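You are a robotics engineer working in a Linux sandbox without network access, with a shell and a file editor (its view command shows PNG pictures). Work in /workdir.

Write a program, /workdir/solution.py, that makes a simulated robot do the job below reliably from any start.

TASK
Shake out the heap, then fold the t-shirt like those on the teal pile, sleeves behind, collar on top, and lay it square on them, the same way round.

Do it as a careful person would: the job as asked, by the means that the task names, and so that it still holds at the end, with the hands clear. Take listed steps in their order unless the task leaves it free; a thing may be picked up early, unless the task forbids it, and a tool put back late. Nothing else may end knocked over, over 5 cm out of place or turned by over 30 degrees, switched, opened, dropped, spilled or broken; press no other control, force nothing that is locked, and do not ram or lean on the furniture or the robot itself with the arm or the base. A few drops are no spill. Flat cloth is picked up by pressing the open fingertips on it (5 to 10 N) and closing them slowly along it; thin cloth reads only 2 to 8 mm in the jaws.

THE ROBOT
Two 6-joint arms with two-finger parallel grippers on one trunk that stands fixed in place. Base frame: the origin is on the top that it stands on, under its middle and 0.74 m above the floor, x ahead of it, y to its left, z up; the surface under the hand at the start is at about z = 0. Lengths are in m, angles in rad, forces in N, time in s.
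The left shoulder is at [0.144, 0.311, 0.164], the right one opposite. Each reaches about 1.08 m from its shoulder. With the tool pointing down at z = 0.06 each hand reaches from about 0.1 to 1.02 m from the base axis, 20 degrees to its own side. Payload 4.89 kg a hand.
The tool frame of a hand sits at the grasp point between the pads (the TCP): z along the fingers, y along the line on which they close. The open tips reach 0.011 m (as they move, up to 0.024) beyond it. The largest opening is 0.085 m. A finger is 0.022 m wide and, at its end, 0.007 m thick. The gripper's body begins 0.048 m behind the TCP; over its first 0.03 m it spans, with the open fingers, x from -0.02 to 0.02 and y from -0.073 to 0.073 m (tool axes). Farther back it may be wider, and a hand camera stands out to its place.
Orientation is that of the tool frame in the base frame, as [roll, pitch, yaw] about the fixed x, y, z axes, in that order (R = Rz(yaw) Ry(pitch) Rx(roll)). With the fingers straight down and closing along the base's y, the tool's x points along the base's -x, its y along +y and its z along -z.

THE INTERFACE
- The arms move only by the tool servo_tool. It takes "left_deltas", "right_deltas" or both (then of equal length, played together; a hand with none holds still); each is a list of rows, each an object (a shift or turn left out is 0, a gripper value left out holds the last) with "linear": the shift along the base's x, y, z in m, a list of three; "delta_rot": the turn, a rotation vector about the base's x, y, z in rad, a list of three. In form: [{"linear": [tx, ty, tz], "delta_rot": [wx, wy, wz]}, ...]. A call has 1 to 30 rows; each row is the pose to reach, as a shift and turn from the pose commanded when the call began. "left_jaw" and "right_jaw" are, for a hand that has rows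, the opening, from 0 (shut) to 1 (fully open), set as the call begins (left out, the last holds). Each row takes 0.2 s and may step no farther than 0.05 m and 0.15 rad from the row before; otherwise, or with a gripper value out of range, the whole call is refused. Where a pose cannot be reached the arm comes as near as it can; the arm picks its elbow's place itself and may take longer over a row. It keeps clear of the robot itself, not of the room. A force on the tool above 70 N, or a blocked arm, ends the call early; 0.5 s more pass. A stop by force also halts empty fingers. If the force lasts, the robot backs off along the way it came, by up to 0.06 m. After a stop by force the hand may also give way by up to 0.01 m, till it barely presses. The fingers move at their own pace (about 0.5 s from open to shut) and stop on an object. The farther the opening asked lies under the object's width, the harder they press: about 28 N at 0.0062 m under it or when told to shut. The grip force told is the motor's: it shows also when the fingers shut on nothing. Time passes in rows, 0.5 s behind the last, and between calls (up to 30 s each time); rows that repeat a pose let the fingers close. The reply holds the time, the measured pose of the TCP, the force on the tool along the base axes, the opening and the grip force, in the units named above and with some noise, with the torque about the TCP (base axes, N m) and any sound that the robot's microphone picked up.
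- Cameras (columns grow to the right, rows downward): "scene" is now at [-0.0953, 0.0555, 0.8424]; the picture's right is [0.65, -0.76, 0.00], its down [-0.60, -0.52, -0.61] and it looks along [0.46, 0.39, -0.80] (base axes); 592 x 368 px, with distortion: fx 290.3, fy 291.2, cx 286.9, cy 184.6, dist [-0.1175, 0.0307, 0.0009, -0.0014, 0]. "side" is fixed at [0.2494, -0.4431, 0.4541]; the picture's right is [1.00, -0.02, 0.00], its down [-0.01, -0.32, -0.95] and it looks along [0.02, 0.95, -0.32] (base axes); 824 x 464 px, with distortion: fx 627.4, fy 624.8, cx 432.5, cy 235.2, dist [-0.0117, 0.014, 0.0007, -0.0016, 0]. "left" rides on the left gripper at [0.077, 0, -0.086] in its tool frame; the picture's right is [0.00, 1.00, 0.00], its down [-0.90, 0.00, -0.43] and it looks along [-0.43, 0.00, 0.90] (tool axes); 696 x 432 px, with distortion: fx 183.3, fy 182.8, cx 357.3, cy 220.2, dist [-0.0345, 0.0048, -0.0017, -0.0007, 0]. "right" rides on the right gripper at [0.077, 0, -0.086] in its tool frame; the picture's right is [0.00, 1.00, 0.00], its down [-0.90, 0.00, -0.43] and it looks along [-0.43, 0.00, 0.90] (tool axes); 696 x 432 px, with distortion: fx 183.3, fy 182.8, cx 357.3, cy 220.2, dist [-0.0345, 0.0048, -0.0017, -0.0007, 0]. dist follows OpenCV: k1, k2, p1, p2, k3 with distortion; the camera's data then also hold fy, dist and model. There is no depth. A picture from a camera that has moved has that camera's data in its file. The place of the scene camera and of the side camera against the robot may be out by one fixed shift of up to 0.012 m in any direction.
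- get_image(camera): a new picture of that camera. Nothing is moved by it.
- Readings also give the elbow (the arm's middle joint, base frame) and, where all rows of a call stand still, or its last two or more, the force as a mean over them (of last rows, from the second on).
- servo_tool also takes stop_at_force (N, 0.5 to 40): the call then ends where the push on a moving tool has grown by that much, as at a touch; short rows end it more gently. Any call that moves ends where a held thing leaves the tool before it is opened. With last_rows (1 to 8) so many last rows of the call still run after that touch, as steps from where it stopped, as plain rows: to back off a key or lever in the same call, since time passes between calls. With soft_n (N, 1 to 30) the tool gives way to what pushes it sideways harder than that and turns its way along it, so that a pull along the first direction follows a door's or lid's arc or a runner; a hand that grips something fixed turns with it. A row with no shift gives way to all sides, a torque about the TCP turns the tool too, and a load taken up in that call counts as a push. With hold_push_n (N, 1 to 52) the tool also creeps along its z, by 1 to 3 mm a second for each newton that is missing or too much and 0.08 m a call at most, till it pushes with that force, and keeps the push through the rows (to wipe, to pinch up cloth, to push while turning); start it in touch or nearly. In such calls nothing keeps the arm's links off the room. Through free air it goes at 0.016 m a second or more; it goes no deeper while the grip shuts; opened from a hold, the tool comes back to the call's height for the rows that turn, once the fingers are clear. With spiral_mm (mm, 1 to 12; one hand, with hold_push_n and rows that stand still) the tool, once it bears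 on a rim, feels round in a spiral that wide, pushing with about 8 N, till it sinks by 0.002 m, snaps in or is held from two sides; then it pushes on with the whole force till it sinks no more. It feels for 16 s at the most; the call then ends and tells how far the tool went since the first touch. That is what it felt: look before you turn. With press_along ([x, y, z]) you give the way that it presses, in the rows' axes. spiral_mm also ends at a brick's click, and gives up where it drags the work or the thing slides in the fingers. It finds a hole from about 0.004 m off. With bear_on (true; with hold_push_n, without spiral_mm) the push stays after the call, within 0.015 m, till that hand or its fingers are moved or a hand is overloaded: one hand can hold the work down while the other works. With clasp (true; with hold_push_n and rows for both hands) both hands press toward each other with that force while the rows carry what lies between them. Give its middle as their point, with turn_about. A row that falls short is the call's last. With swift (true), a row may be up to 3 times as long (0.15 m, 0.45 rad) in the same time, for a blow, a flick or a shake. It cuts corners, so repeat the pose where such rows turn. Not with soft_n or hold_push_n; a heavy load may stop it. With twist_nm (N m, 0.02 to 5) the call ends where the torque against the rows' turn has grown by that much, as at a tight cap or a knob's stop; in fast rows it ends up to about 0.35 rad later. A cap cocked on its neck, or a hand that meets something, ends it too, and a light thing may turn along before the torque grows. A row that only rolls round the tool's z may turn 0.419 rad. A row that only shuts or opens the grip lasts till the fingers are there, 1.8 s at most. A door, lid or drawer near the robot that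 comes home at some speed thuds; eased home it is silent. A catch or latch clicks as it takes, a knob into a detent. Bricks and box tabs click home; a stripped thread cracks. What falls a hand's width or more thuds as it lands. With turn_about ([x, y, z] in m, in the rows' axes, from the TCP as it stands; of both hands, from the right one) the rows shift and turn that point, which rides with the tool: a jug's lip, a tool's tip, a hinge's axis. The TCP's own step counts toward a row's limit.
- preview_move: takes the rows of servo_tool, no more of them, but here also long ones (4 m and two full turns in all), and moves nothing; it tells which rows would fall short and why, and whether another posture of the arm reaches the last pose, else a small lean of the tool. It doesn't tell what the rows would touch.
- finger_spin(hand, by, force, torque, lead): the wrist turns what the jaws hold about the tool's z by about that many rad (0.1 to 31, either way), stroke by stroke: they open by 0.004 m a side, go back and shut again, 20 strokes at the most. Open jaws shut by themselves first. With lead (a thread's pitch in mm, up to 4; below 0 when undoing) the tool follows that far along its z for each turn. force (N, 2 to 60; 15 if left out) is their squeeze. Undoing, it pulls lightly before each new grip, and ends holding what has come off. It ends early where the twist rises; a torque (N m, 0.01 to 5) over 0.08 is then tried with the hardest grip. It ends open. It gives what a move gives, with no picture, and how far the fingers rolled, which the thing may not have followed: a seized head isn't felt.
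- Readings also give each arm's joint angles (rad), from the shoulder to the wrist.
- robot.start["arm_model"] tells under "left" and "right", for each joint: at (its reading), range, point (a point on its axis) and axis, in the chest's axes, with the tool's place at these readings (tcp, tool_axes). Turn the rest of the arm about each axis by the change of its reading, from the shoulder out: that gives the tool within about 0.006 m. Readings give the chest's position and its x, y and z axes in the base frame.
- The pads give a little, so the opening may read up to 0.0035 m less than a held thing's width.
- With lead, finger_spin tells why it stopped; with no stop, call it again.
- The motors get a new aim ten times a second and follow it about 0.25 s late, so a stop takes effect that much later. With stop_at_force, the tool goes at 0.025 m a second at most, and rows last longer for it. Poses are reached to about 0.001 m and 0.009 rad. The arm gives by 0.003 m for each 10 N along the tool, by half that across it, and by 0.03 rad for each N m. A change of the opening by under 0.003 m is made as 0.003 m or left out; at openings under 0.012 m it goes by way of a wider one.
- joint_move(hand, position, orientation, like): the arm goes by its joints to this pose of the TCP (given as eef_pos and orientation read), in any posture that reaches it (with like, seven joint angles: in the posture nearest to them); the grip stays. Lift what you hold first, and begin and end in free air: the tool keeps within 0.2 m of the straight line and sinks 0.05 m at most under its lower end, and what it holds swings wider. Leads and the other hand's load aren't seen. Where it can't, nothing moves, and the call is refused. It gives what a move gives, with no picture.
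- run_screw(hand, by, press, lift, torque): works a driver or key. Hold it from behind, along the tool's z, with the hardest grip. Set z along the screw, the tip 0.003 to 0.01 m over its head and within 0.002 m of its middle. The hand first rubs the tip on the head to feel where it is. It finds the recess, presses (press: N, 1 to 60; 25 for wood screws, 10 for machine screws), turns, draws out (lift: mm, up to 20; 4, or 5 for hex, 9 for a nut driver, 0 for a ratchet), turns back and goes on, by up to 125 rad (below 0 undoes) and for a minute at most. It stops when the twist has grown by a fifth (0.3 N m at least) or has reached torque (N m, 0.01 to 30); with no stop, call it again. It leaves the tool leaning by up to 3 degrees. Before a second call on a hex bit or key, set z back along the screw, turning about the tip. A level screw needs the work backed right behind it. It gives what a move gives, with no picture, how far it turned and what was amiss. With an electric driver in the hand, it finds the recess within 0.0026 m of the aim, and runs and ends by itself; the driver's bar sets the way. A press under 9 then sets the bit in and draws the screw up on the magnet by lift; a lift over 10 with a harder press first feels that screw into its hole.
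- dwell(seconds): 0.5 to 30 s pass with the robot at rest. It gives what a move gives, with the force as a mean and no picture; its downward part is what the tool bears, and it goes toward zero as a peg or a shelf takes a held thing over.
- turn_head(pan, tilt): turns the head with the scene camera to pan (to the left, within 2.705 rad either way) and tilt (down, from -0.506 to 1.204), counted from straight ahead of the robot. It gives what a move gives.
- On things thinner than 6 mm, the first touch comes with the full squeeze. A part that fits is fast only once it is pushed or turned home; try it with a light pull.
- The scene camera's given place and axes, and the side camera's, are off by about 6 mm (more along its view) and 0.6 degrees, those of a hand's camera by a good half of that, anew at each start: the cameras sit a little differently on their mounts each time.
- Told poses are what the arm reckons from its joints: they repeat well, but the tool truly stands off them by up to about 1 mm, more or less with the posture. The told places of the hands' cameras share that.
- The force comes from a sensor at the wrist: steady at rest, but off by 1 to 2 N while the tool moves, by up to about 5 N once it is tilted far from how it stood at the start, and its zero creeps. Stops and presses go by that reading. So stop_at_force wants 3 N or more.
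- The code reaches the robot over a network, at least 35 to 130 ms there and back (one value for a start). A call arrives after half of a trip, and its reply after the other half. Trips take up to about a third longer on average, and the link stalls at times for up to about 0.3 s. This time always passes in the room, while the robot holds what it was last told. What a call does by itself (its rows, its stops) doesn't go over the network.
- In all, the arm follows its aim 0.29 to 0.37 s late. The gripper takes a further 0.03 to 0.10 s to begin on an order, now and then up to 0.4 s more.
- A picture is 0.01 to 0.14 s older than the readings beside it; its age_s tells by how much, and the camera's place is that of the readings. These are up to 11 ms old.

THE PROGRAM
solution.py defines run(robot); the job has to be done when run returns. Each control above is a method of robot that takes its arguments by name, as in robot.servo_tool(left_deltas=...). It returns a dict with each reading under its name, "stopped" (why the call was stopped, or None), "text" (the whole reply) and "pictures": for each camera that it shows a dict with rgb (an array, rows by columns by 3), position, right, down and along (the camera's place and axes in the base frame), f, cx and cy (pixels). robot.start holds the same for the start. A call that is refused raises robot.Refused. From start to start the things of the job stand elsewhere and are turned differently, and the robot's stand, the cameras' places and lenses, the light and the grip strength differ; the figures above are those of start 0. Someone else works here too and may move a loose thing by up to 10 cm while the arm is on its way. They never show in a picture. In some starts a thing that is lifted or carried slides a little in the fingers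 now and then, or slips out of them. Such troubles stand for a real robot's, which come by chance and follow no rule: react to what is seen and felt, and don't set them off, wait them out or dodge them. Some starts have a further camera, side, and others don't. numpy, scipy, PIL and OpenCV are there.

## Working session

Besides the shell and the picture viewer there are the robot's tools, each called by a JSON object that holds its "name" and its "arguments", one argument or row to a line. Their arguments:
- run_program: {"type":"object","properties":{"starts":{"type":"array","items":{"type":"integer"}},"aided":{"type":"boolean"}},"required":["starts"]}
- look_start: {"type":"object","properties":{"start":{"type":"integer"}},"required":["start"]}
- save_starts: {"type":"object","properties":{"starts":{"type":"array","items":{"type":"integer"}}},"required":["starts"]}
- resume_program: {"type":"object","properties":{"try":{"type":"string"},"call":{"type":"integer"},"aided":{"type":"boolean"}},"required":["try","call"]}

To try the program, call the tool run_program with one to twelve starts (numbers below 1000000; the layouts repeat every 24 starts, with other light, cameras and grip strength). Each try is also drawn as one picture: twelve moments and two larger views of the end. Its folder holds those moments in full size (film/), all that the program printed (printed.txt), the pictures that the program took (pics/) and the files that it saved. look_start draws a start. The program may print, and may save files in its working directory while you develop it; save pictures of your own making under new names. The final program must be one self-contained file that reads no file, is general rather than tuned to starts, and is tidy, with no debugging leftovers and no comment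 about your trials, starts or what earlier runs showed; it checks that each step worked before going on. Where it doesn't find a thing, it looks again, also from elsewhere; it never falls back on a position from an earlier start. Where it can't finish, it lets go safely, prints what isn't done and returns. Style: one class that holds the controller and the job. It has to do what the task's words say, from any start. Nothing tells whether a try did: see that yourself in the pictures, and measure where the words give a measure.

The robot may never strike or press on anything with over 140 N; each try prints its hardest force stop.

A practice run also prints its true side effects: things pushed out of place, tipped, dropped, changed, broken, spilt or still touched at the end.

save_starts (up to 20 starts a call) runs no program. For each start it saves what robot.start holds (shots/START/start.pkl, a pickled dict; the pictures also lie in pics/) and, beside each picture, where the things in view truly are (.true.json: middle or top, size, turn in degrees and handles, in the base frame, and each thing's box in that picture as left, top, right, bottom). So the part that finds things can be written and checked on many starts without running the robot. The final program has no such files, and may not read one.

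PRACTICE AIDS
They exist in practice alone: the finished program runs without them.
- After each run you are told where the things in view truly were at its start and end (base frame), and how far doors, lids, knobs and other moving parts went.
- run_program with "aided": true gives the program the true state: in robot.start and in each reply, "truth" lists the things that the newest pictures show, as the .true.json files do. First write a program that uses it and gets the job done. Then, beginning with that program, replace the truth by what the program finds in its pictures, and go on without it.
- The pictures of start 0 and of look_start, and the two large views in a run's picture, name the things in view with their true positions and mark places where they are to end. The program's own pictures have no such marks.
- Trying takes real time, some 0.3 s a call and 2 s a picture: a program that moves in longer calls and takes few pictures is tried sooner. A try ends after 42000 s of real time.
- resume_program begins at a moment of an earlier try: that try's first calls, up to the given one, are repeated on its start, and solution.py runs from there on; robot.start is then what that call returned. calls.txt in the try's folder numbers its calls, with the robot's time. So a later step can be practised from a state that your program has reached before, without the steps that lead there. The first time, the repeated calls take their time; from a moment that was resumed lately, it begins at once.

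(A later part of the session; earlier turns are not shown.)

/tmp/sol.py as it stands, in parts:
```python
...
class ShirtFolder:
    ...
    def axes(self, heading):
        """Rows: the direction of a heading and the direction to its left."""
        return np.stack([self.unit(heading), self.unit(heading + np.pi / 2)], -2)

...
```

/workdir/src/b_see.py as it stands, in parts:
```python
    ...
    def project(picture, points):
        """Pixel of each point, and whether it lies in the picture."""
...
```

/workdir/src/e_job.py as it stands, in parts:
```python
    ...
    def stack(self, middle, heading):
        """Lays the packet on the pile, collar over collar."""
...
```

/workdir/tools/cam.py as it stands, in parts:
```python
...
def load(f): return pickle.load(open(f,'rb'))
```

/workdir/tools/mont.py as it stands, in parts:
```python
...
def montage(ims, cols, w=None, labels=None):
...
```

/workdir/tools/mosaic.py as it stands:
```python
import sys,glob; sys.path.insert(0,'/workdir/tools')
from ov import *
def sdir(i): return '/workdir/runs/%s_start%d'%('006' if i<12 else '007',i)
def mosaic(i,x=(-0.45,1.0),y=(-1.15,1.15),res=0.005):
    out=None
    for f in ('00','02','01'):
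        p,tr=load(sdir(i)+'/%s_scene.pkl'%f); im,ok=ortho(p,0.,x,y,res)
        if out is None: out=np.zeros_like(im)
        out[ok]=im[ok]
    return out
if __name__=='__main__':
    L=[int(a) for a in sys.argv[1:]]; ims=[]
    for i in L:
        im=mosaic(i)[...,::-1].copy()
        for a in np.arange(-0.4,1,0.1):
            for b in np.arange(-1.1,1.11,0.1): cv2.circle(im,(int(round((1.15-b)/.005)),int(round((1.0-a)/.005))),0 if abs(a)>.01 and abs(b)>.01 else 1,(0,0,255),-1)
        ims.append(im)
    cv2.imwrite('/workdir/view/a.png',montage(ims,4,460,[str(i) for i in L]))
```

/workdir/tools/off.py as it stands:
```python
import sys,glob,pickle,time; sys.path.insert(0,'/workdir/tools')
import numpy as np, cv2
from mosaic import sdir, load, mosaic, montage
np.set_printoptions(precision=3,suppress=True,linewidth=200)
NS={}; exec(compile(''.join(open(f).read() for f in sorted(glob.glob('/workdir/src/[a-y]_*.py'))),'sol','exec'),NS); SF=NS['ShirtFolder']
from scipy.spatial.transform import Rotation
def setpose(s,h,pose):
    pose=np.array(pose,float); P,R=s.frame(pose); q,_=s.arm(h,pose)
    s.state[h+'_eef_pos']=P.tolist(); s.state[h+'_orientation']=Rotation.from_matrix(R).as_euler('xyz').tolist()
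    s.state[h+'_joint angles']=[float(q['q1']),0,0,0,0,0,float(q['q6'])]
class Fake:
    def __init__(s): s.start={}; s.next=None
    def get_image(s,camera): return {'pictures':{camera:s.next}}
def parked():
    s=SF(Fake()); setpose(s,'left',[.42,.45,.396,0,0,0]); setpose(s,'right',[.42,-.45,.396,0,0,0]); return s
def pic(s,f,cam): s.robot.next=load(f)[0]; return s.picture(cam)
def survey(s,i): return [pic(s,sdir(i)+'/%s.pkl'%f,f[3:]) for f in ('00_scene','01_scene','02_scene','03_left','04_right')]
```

{"name": "run_program", "arguments": {
  "starts": [2,17,3,4,11,0,16,12,20,1,13,9]
}}

```text
start 2: the program ran to its end; ended at 211 s after 96 calls; force stops 0; side effects: none; picture: runs/024_start2/film.png
truly, at the start (base frame, m): snowflake t-shirt middle [0.294, 0.233, 0.032], its own corners (two of the hem, then the upper outer ends) [[0.22, 0.261, 0.001], [0.29, 0.239, 0.001], [0.3, 0.123, 0.001], [0.275, 0.326, 0.001]], the middle of its top edge [0.362, 0.179, 0.005], 21% lying open; mailer leaflet middle [0.619, 0.88, 0.113], turned -90.0 degrees
truly, at the end (base frame, m): snowflake t-shirt middle [0.11, -0.209, 0.056], its own corners (two of the hem, then the upper outer ends) [[0.17, -0.196, 0.054], [0.151, -0.26, 0.048], [0.161, -0.219, 0.048], [0.159, -0.236, 0.065]], the middle of its top edge [0.228, -0.227, 0.034], 28% lying open; folded teal t-shirt middle [0.101, -0.207, 0.031], turned -96.0 degrees; folded teal t-shirt middle [0.108, -0.212, 0.01], turned -97.0 degrees

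start 17: the program ran to its end; ended at 208 s after 98 calls; force stops 0; side effects: none; picture: runs/024_start17/film.png
truly, at the start (base frame, m): snowflake t-shirt middle [0.28, 0.212, 0.032], its own corners (two of the hem, then the upper outer ends) [[0.203, 0.23, 0.001], [0.275, 0.217, 0.001], [0.3, 0.104, 0.001], [0.249, 0.301, 0.001]], the middle of its top edge [0.355, 0.166, 0.005], 21% lying open
truly, at the end (base frame, m): snowflake t-shirt middle [0.091, -0.214, 0.057], its own corners (two of the hem, then the upper outer ends) [[0.158, -0.192, 0.048], [0.151, -0.231, 0.048], [0.119, -0.211, 0.055], [0.117, -0.24, 0.07]], the middle of its top edge [0.21, -0.212, 0.043], 27% lying open; folded teal t-shirt middle [0.098, -0.204, 0.031], turned -92.0 degrees; folded teal t-shirt middle [0.106, -0.205, 0.01], turned -93.0 degrees

start 3: the program ran to its end; ended at 203 s after 97 calls; force stops 0; side effects: none; picture: runs/024_start3/film.png
truly, at the start (base frame, m): snowflake t-shirt middle [0.278, -0.302, 0.032], its own corners (two of the hem, then the upper outer ends) [[0.353, -0.33, 0.001], [0.283, -0.308, 0.001], [0.273, -0.192, 0.001], [0.297, -0.395, 0.001]], the middle of its top edge [0.211, -0.247, 0.005], 20% lying open; folded teal t-shirt middle [0.386, 0.198, 0.031], turned 81.0 degrees; folded teal t-shirt middle [0.379, 0.205, 0.01], turned 80.0 degrees
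truly, at the end (base frame, m): snowflake t-shirt middle [0.396, 0.212, 0.057], its own corners (two of the hem, then the upper outer ends) [[0.339, 0.181, 0.059], [0.349, 0.215, 0.056], [0.314, 0.198, 0.043], [0.38, 0.252, 0.071]], the middle of its top edge [0.284, 0.245, 0.043], 27% lying open; folded teal t-shirt middle [0.388, 0.198, 0.031], turned 81.0 degrees; folded teal t-shirt middle [0.381, 0.205, 0.01], turned 80.0 degrees

start 4: the program ran to its end; ended at 211 s after 102 calls; force stops 0; side effects: none; picture: runs/024_start4/film.png
truly, at the start (base frame, m): snowflake t-shirt middle [0.305, 0.615, 0.032], its own corners (two of the hem, then the upper outer ends) [[0.234, 0.579, 0.001], [0.297, 0.615, 0.001], [0.39, 0.544, 0.001], [0.224, 0.663, 0.001]], the middle of its top edge [0.391, 0.628, 0.005], 21% lying open
truly, at the end (base frame, m): snowflake t-shirt middle [0.079, 0.204, 0.056], its own corners (two of the hem, then the upper outer ends) [[0.152, 0.226, 0.053], [0.133, 0.193, 0.055], [0.132, 0.26, 0.061], [0.121, 0.179, 0.066]], the middle of its top edge [0.194, 0.183, 0.033], 27% lying open; folded teal t-shirt middle [0.075, 0.203, 0.031], turned -95.0 degrees; folded teal t-shirt middle [0.081, 0.199, 0.01], turned -97.0 degrees

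start 11: the program ran to its end; ended at 185 s after 96 calls; force stops 0; side effects: none; picture: runs/024_start11/film.png
truly, at the start (base frame, m): snowflake t-shirt middle [0.319, 0.317, 0.032], its own corners (two of the hem, then the upper outer ends) [[0.242, 0.296, 0.001], [0.312, 0.319, 0.001], [0.387, 0.23, 0.001], [0.25, 0.381, 0.001]], the middle of its top edge [0.406, 0.311, 0.005], 20% lying open
truly, at the end (base frame, m): snowflake t-shirt middle [0.065, -0.182, 0.056], its own corners (two of the hem, then the upper outer ends) [[0.19, -0.125, 0.048], [0.175, -0.213, 0.05], [0.059, -0.12, 0.059], [0.079, -0.23, 0.058]], the middle of its top edge [0.166, -0.191, 0.063], 24% lying open; folded teal t-shirt middle [0.092, -0.183, 0.031], turned -90.0 degrees; folded teal t-shirt middle [0.1, -0.182, 0.01], turned -91.0 degrees

start 0: the program ran to its end; ended at 211 s after 100 calls; force stops 0; side effects: none; picture: runs/024_start0/film.png
truly, at the start (base frame, m): snowflake t-shirt middle [0.263, 0.258, 0.032], its own corners (two of the hem, then the upper outer ends) [[0.184, 0.251, 0.001], [0.256, 0.262, 0.001], [0.316, 0.162, 0.001], [0.205, 0.333, 0.001]], the middle of its top edge [0.347, 0.239, 0.005], 21% lying open; mailer leaflet middle [0.569, 0.83, 0.113], turned -90.0 degrees
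truly, at the end (base frame, m): snowflake t-shirt middle [-0.022, -0.198, 0.058], its own corners (two of the hem, then the upper outer ends) [[0.084, -0.167, 0.043], [0.094, -0.235, 0.051], [-0.023, -0.152, 0.06], [-0.012, -0.226, 0.061]], the middle of its top edge [0.086, -0.183, 0.053], 22% lying open; folded teal t-shirt middle [0.011, -0.2, 0.031], turned -91.0 degrees; folded teal t-shirt middle [0.019, -0.2, 0.01], turned -93.0 degrees

start 16: the program ran to its end; ended at 203 s after 96 calls; force stops 0; side effects: none; picture: runs/024_start16/film.png
truly, at the start (base frame, m): snowflake t-shirt middle [0.252, -0.312, 0.032], its own corners (two of the hem, then the upper outer ends) [[0.328, -0.289, 0.001], [0.26, -0.314, 0.001], [0.181, -0.228, 0.001], [0.324, -0.374, 0.001]], the middle of its top edge [0.165, -0.309, 0.005], 20% lying open; folded teal t-shirt middle [0.377, 0.182, 0.031], turned 75.0 degrees; folded teal t-shirt middle [0.371, 0.185, 0.01], turned 74.0 degrees
truly, at the end (base frame, m): snowflake t-shirt middle [0.433, 0.168, 0.057], its own corners (two of the hem, then the upper outer ends) [[0.287, 0.155, 0.056], [0.301, 0.208, 0.049], [0.46, 0.124, 0.054], [0.457, 0.205, 0.059]], the middle of its top edge [0.341, 0.188, 0.06], 23% lying open; folded teal t-shirt middle [0.381, 0.181, 0.031], turned 75.0 degrees; folded teal t-shirt middle [0.375, 0.184, 0.01], turned 74.0 degrees

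start 12: the program ran to its end; ended at 199 s after 99 calls; force stops 0; side effects: none; picture: runs/024_start12/film.png
truly, at the start (base frame, m): snowflake t-shirt middle [0.321, 0.225, 0.032], its own corners (two of the hem, then the upper outer ends) [[0.242, 0.224, 0.001], [0.315, 0.229, 0.001], [0.366, 0.124, 0.001], [0.27, 0.305, 0.001]], the middle of its top edge [0.404, 0.198, 0.005], 21% lying open
truly, at the end (base frame, m): snowflake t-shirt middle [0.06, -0.188, 0.057], its own corners (two of the hem, then the upper outer ends) [[0.173, -0.133, 0.053], [0.172, -0.193, 0.048], [0.04, -0.125, 0.058], [0.086, -0.237, 0.057]], the middle of its top edge [0.161, -0.151, 0.059], 22% lying open; folded teal t-shirt middle [0.084, -0.192, 0.031], turned -79.0 degrees; folded teal t-shirt middle [0.092, -0.184, 0.01], turned -80.0 degrees

start 20: the program ran to its end; ended at 178 s after 97 calls; force stops 0; side effects: snow tee is still touched; picture: runs/024_start20/film.png
truly, at the start (base frame, m): snowflake t-shirt middle [0.339, 0.298, 0.032], its own corners (two of the hem, then the upper outer ends) [[0.26, 0.29, 0.001], [0.333, 0.301, 0.001], [0.393, 0.201, 0.001], [0.281, 0.372, 0.001]], the middle of its top edge [0.424, 0.278, 0.005], 21% lying open; mailer leaflet middle [0.618, 0.88, 0.113], turned -90.0 degrees
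truly, at the end (base frame, m): snowflake t-shirt middle [0.077, -0.165, 0.047], its own corners (two of the hem, then the upper outer ends) [[0.087, -0.047, 0.048], [0.109, -0.149, 0.046], [0.054, -0.222, 0.046], [0.098, -0.115, 0.044]], the middle of its top edge [0.219, -0.228, 0.043], 36% lying open; folded teal t-shirt middle [0.125, -0.197, 0.031], turned -115.0 degrees; folded teal t-shirt middle [0.13, -0.194, 0.01], turned -116.0 degrees

start 1: the program ran to its end; ended at 221 s after 100 calls; force stops 0; side effects: none; picture: runs/024_start1/film.png
truly, at the start (base frame, m): snowflake t-shirt middle [0.269, 0.269, 0.032], its own corners (two of the hem, then the upper outer ends) [[0.191, 0.254, 0.001], [0.262, 0.271, 0.001], [0.33, 0.177, 0.001], [0.205, 0.338, 0.001]], the middle of its top edge [0.355, 0.256, 0.005], 21% lying open; mailer leaflet middle [0.569, 0.83, 0.113], turned -90.0 degrees
truly, at the end (base frame, m): snowflake t-shirt middle [0.037, -0.185, 0.043], its own corners (two of the hem, then the upper outer ends) [[-0.06, -0.025, 0.007], [0.037, -0.203, 0.049], [0.059, -0.236, 0.043], [0.01, -0.114, 0.042]], the middle of its top edge [0.204, -0.171, 0.04], 42% lying open; folded teal t-shirt middle [0.085, -0.181, 0.031], turned -83.0 degrees; folded teal t-shirt middle [0.094, -0.174, 0.01], turned -84.0 degrees

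start 13: the program ran to its end; ended at 143 s after 76 calls; force stops 0; side effects: snow tee is still touched; picture: runs/024_start13/film.png
truly, at the start (base frame, m): snowflake t-shirt middle [0.231, -0.241, 0.032], its own corners (two of the hem, then the upper outer ends) [[0.305, -0.271, 0.001], [0.236, -0.247, 0.001], [0.228, -0.131, 0.001], [0.249, -0.334, 0.001]], the middle of its top edge [0.165, -0.185, 0.005], 21% lying open; folded teal t-shirt middle [0.416, 0.19, 0.031], turned 87.0 degrees; folded teal t-shirt middle [0.408, 0.192, 0.01], turned 85.0 degrees
truly, at the end (base frame, m): snowflake t-shirt middle [0.154, -0.031, 0.014], its own corners (two of the hem, then the upper outer ends) [[0.104, -0.027, 0.004], [0.15, 0.02, 0.005], [0.12, -0.02, 0.01], [0.133, 0.021, 0.012]], the middle of its top edge [0.083, 0.016, 0.026], 26% lying open; folded teal t-shirt middle [0.416, 0.19, 0.031], turned 87.0 degrees; folded teal t-shirt middle [0.408, 0.192, 0.01], turned 85.0 degrees
Not done: the left hand fell short of its goal

start 9: the program ran to its end; ended at 194 s after 95 calls; force stops 0; side effects: none; picture: runs/024_start9/film.png
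truly, at the start (base frame, m): snowflake t-shirt middle [0.182, -0.235, 0.031], its own corners (two of the hem, then the upper outer ends) [[0.261, -0.229, 0.001], [0.189, -0.238, 0.001], [0.132, -0.136, 0.001], [0.238, -0.311, 0.001]], the middle of its top edge [0.098, -0.212, 0.005], 20% lying open; folded teal t-shirt middle [0.38, 0.118, 0.031], turned 91.0 degrees; folded teal t-shirt middle [0.372, 0.116, 0.01], turned 90.0 degrees
truly, at the end (base frame, m): snowflake t-shirt middle [0.402, 0.138, 0.053], its own corners (two of the hem, then the upper outer ends) [[0.507, 0.215, 0.002], [0.383, 0.182, 0.043], [0.362, 0.103, 0.05], [0.385, 0.026, 0.042]], the middle of its top edge [0.342, 0.137, 0.083], 30% lying open; folded teal t-shirt middle [0.37, 0.118, 0.031], turned 92.0 degrees; folded teal t-shirt middle [0.361, 0.115, 0.01], turned 91.0 degrees
```

```bash
cd /workdir; tools/py tools/fin.py 024; cp view/a.png view/b.png;  R=0.2 Z=0.015 SKIP=1 tools/py tools/v.py 024 all 400 4 'stack_look#-1'; cp view/a.png view/c.png; tools/py tools/sides.py 024
```

```text
0 top -30 bot 42 L 4 R -13 cam h 0.38 off 0.00
1 top 26 bot 47 L 62 R 17 cam h 0.38 off 0.00
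2 top 8 bot 5 L 7 R 17 cam h 0.38 off 0.06
3 top 11 bot -2 L -7 R 25 cam h 0.38 off 0.00
4 top 14 bot -6 L 1 R -3 cam h 0.38 off 0.00
9 top 11 bot 21 L -5 R 49 cam h 0.38 off 0.00
11 top -38 bot 53 L 2 R 1 cam h 0.38 off 0.00
12 top -36 bot 33 L 13 R -13 cam h 0.38 off 0.00
16 top -18 bot 43 L -4 R -2 cam h 0.38 off 0.00
17 top 0 bot 11 L 2 R 17 cam h 0.38 off 0.06
20 top 10 bot 48 L 47 R 12 cam h 0.38 off 0.00
0   73/ -84   75/ -84   74/ -85   73/ -85   72/ -84   71/ -81
1   89/ -82   93/ -86   91/ -85   90/ -86   89/ -87   87/ -85
2   82/ -79   84/ -80   81/ -80   80/ -83   79/ -84   77/ -82
3   76/ -86   80/ -84   78/ -76   78/ -83   80/ -82   80/ -79
4   78/ -74   78/ -79   77/ -82   77/ -82   76/ -78   76/ -71
9  101/ -93   97/ -91   96/ -90   99/ -87   99/ -82   98/ -81
11   88/ -73   89/ -76   86/ -77   85/ -78   80/ -79   76/ -79
12   81/ -62   87/ -62   83/ -62   81/ -63   80/ -62   79/ -62
13   92/ -80   95/ -81   93/ -80   93/ -82   90/ -87   86/ -84
16   82/ -69   85/ -70   83/ -72   81/ -75   80/ -77   77/ -78
17   84/ -69   90/ -74   89/ -74   87/ -77   82/ -76   74/ -74
20   98/ -79   99/ -80   97/ -79   92/ -79   98/ -80   99/ -78
```

View /workdir/view/b.png

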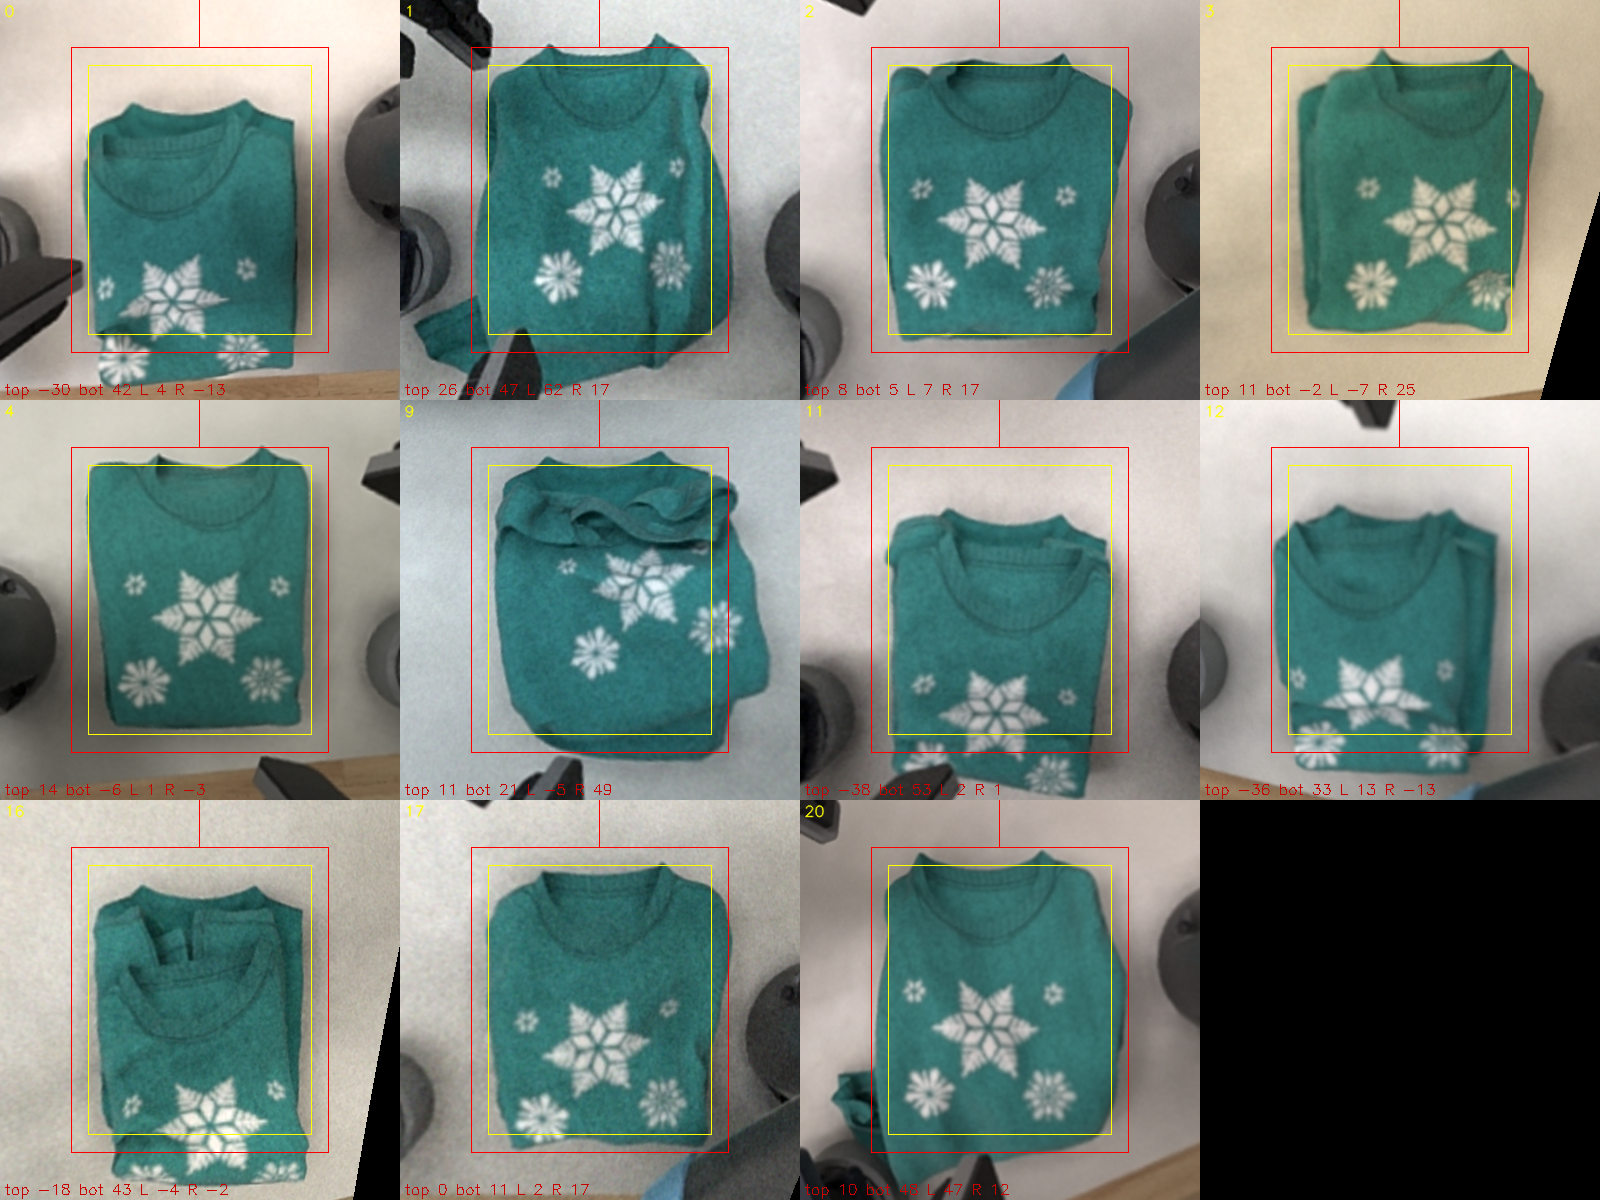

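View /workdir/view/c.png

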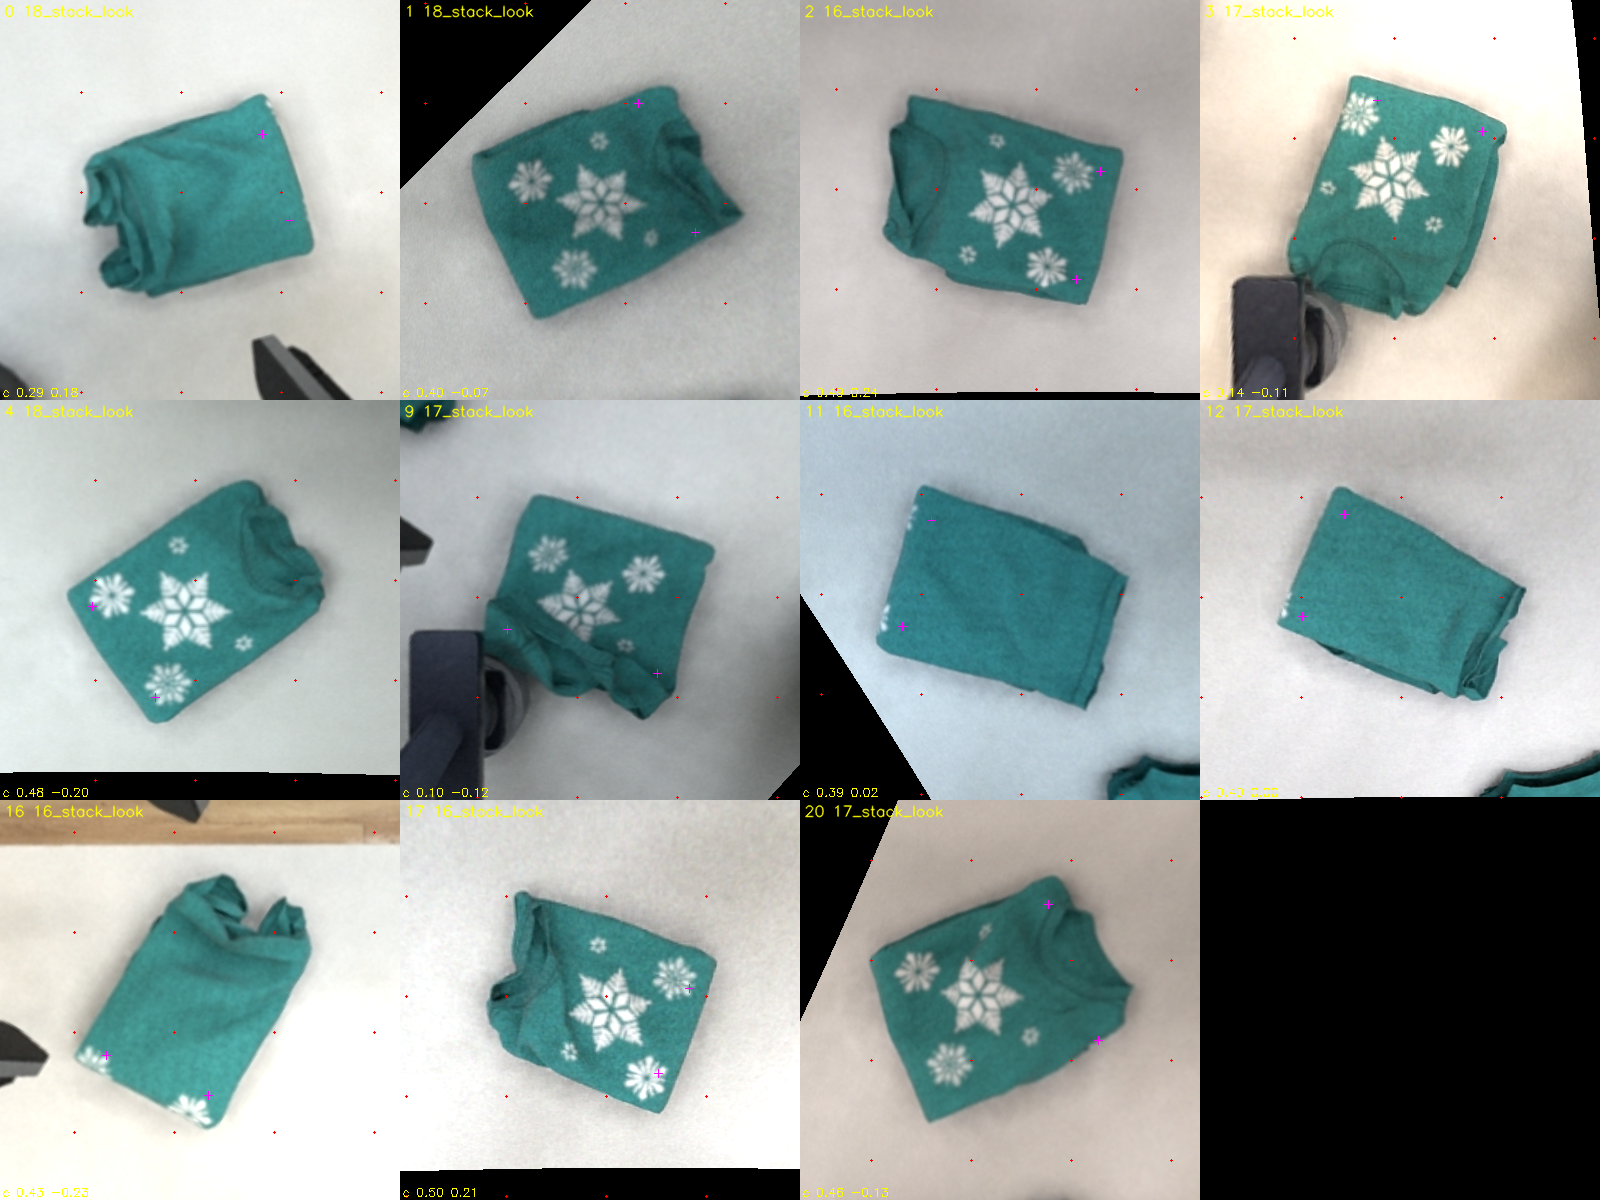

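```bash
cd /workdir; cat > tools/down.py <<'E'
"""down.py run starts: hand pictures before the release and the last check, in the pile's frame"""
from off import *
import os
s=parked(); ims=[];lab=[]; W=int(os.environ.get('W',320)); R=0.19
ds=sorted(glob.glob('/workdir/runs/'+sys.argv[1]+'*'),key=lambda d:int(d.split('start')[1]))
if len(sys.argv)>2: ds=[d for d in ds if d.split('start')[1] in sys.argv[2].split(',')]
for d in ds:
    fs=[sorted(glob.glob(d+'/[0-9][0-9]_'+n+'.pkl'))[-1] for n in ('stack_downle','stack_downri','check_look')]; P=load(fs[-1])[0]['pile']
    for f in fs:
        p=load(f)[0]; ax=s.axes(P['heading']); t=np.linspace(R,-R,W)
        for k in ('position','right','down','along'): p[k]=np.asarray(p[k])
        loc=np.stack(np.meshgrid(t,t,indexing='ij'),-1); pts=np.concatenate([P['centre']+loc@ax,np.full((W,W,1),P['top']+0.012)],-1)
        u,v,ins=s.project(p,pts); col=cv2.remap(p['rgb'].astype('f4'),u,v,cv2.INTER_CUBIC)
        im=np.ascontiguousarray(np.clip(col*1.4,0,255).astype('u1')[...,::-1])
        px=lambda a,b:(int((R-b)*W/2/R),int((R-a)*W/2/R))
        h=np.array([0.229,0.189])/2
        for e,c in ((0,(0,255,255)),): cv2.rectangle(im,px(*(h+e)),px(*-(h+e)),c,1)
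        e=(p['position'][:2]-P['centre'])@ax.T; cv2.circle(im,px(*e),4,(0,0,255),-1)
        ims.append(im); lab.append(d.split('start')[1]+' z %.2f'%p['position'][2])
cv2.imwrite('/workdir/view/a.png',montage(ims,6,W,lab))
E
tools/py tools/down.py 024 2,3,4,17,0,11,12,16; for s in 2 4 17 3 11; do sed -n '/PINCH stack/,/DONE stack/p' runs/024_start$s/log.txt | cut -c1-200 | grep -v get_image; done
```

```text
PINCH stack [0.0079, 0.0079]
    servo_tool 19 t 193.3 real 256 L [ 0.446  0.08   0.303 -0.77   0.221  0.123] [-1.4, 0.7, -0.8] 0.0072 R [ 0.369  0.154  0.301  2.376 -0.833 -0.105] [-0.4, 1.9, -2.2] 0.0076 
    servo_tool 19 t 198.0 real 330 L [ 0.246 -0.279  0.3   -1.683  0.319  0.014] [-1.2, 1.5, -1.0] 0.0072 R [ 0.257 -0.169  0.3    1.461 -0.853  0.714] [-0.4, 0.1, -1.8] 0.0076 
    dwell 0 t 199.1 real 51 L [ 0.246 -0.279  0.3   -1.684  0.319  0.016] [-1.1, 1.4, -1.0] 0.0072 R [ 0.257 -0.169  0.3    1.459 -0.852  0.715] [-0.4, 0.2, -1.8] 0.0076 
    servo_tool 19 t 204.3 real 188 L [ 0.034 -0.257  0.054 -1.679  0.533  0.018] [2.7, 1.9, 11.9] 0.0067 R [ 0.044 -0.146  0.051  1.46  -0.841  0.022] [3.7, -0.7, 6.5] 0.0076 
    servo_tool 5 t 206.6 real 36 L [ 0.049 -0.253  0.162 -1.679  0.531  0.012] [-2.0, 0.7, -2.8] 0.0379 R [ 0.008 -0.145  0.149  1.463 -1.084  0.014] [-0.4, 1.0, -2.4] 0.0389 
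DONE stack 206.6 None {'centre': array([ 0.114, -0.209]), 'heading': np.float64(-0.11065713961193704), 'size': array([0.225, 0.186]), 'top': np.float64(0.03)}
PINCH stack [0.008, 0.0076]
    servo_tool 26 t 201.2 real 266 L [ 0.221  0.242  0.303 -1.67  -0.005  0.154] [0.7, -0.8, 0.1] 0.0072 R [ 0.211  0.133  0.304  1.476 -0.144 -0.401] [-0.3, -0.7, -1.1] 0.0068 
    dwell 0 t 202.2 real 46 L [ 0.222  0.242  0.304 -1.67  -0.005  0.154] [0.7, -0.7, 0.0] 0.0072 R [ 0.211  0.132  0.305  1.473 -0.14  -0.404] [0.5, 0.0, -0.9] 0.0068 
    servo_tool 17 t 206.7 real 182 L [ 0.009  0.263  0.056 -1.669 -0.823  0.02 ] [3.8, -1.1, -1.4] 0.0072 R [-0.001  0.154  0.057  1.479  0.318  0.016] [2.2, -0.2, 2.6] 0.0068 
    servo_tool 6 t 208.9 real 59 L [-0.012  0.264  0.174 -1.673 -0.57   0.016] [2.8, -0.4, -2.2] 0.038 R [0.009 0.154 0.178 1.467 0.276 0.012] [-0.4, -0.8, -0.7] 0.038 
DONE stack 208.9 None {'centre': array([0.077, 0.201]), 'heading': np.float64(-0.09966867063816096), 'size': array([0.22 , 0.183]), 'top': np.float64(0.038)}
PINCH stack [0.0077, 0.0077]
    servo_tool 18 t 190.1 real 223 L [ 0.457  0.094  0.305 -0.776  0.294 -0.029] [1.0, 0.8, 0.1] 0.0072 R [ 0.394  0.154  0.303  2.379 -0.807 -0.152] [0.3, -0.8, 1.2] 0.0072 
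    servo_tool 17 t 194.2 real 172 L [ 0.242 -0.251  0.303 -1.574  0.524 -0.004] [1.1, 1.3, 1.5] 0.0072 R [ 0.242 -0.161  0.304  1.565 -0.816  0.679] [1.2, -0.8, 0.4] 0.0072 
    dwell 0 t 195.3 real 39 L [ 0.242 -0.251  0.304 -1.572  0.524 -0.003] [0.9, 0.9, 1.2] 0.0072 R [ 0.242 -0.161  0.304  1.565 -0.815  0.682] [1.3, -0.7, 0.7] 0.0072 
    servo_tool 19 t 200.3 real 228 L [ 0.029 -0.251  0.055 -1.573  0.531  0.008] [5.1, 2.1, 8.1] 0.0072 R [ 0.027 -0.161  0.053  1.571 -0.84  -0.005] [2.0, -1.8, 5.6] 0.0072 
    servo_tool 7 t 202.8 real 74 L [ 0.046 -0.251  0.169 -1.569  0.531 -0.004] [0.4, -0.7, 1.0] 0.0384 R [ 0.004 -0.145  0.164  1.57  -0.62   0.483] [1.0, 0.6, 1.0] 0.0379 
DONE stack 202.8 None {'centre': array([ 0.103, -0.206]), 'heading': np.float64(-2.498001805406602e-16), 'size': array([0.224, 0.184]), 'top': np.float64(0.034)}
PINCH stack [0.0072, 0.0081]
    servo_tool 27 t 195.2 real 265 L [ 0.263  0.277  0.304 -1.712  0.441  0.268] [-0.2, -1.7, 1.0] 0.0069 R [ 0.248  0.167  0.305  1.425  0.004 -0.157] [-0.5, 0.5, -0.5] 0.0072 
    dwell 0 t 196.2 real 40 L [ 0.263  0.277  0.304 -1.711  0.441  0.266] [-0.2, -1.7, 1.0] 0.0069 R [ 0.248  0.167  0.305  1.425  0.002 -0.161] [-0.2, 0.4, -0.3] 0.0072 
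    servo_tool 10 t 199.0 real 104 L [ 0.477  0.245  0.057 -1.716  0.448  0.276] [-0.8, -1.3, 3.6] 0.0069 R [ 0.46   0.137  0.057  1.425  0.01  -0.16 ] [-0.5, 0.7, 0.7] 0.0072 
    servo_tool 5 t 200.8 real 28 L [ 0.493  0.258  0.175 -1.707  0.442  0.279] [-0.5, -0.3, 0.6] 0.0381 R [ 0.461  0.13   0.18   1.433  0.005 -0.161] [-0.4, -0.3, 0.0] 0.0384 
DONE stack 200.8 None {'centre': array([0.394, 0.202]), 'heading': np.float64(2.999695569126791), 'size': array([0.222, 0.186]), 'top': np.float64(0.038)}
PINCH stack [0.0076, 0.0103]
    servo_tool 26 t 177.1 real 301 L [ 0.26  -0.226  0.305 -1.504  0.826  0.012] [0.0, 2.5, 0.0] 0.0072 R [ 0.254 -0.118  0.304  1.631 -0.272  0.005] [-0.5, -1.8, 0.6] 0.0087 
    dwell 0 t 178.2 real 52 L [ 0.26  -0.226  0.305 -1.503  0.826  0.011] [0.0, 2.2, 0.0] 0.0072 R [ 0.254 -0.118  0.304  1.634 -0.273  0.006] [-0.7, -1.7, 0.5] 0.0087 
    servo_tool 10 t 181.1 real 152 L [ 0.047 -0.242  0.059 -1.514  0.833  0.013] [3.2, 2.2, 8.7] 0.0072 R [ 0.04  -0.131  0.058  1.632 -0.283  0.004] [2.8, -1.8, 6.6] 0.0095 
    servo_tool 5 t 183.1 real 81 L [ 0.005 -0.242  0.138 -1.505  0.824  0.009] [-0.2, 0.6, 0.3] 0.038 R [-0.001 -0.133  0.139  1.635 -0.514  0.011] [-0.3, 0.2, 1.3] 0.0388 
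DONE stack 183.1 None {'centre': array([ 0.123, -0.181]), 'heading': np.float64(0.06241881176700567), 'size': array([0.221, 0.185]), 'top': np.float64(0.038)}
```

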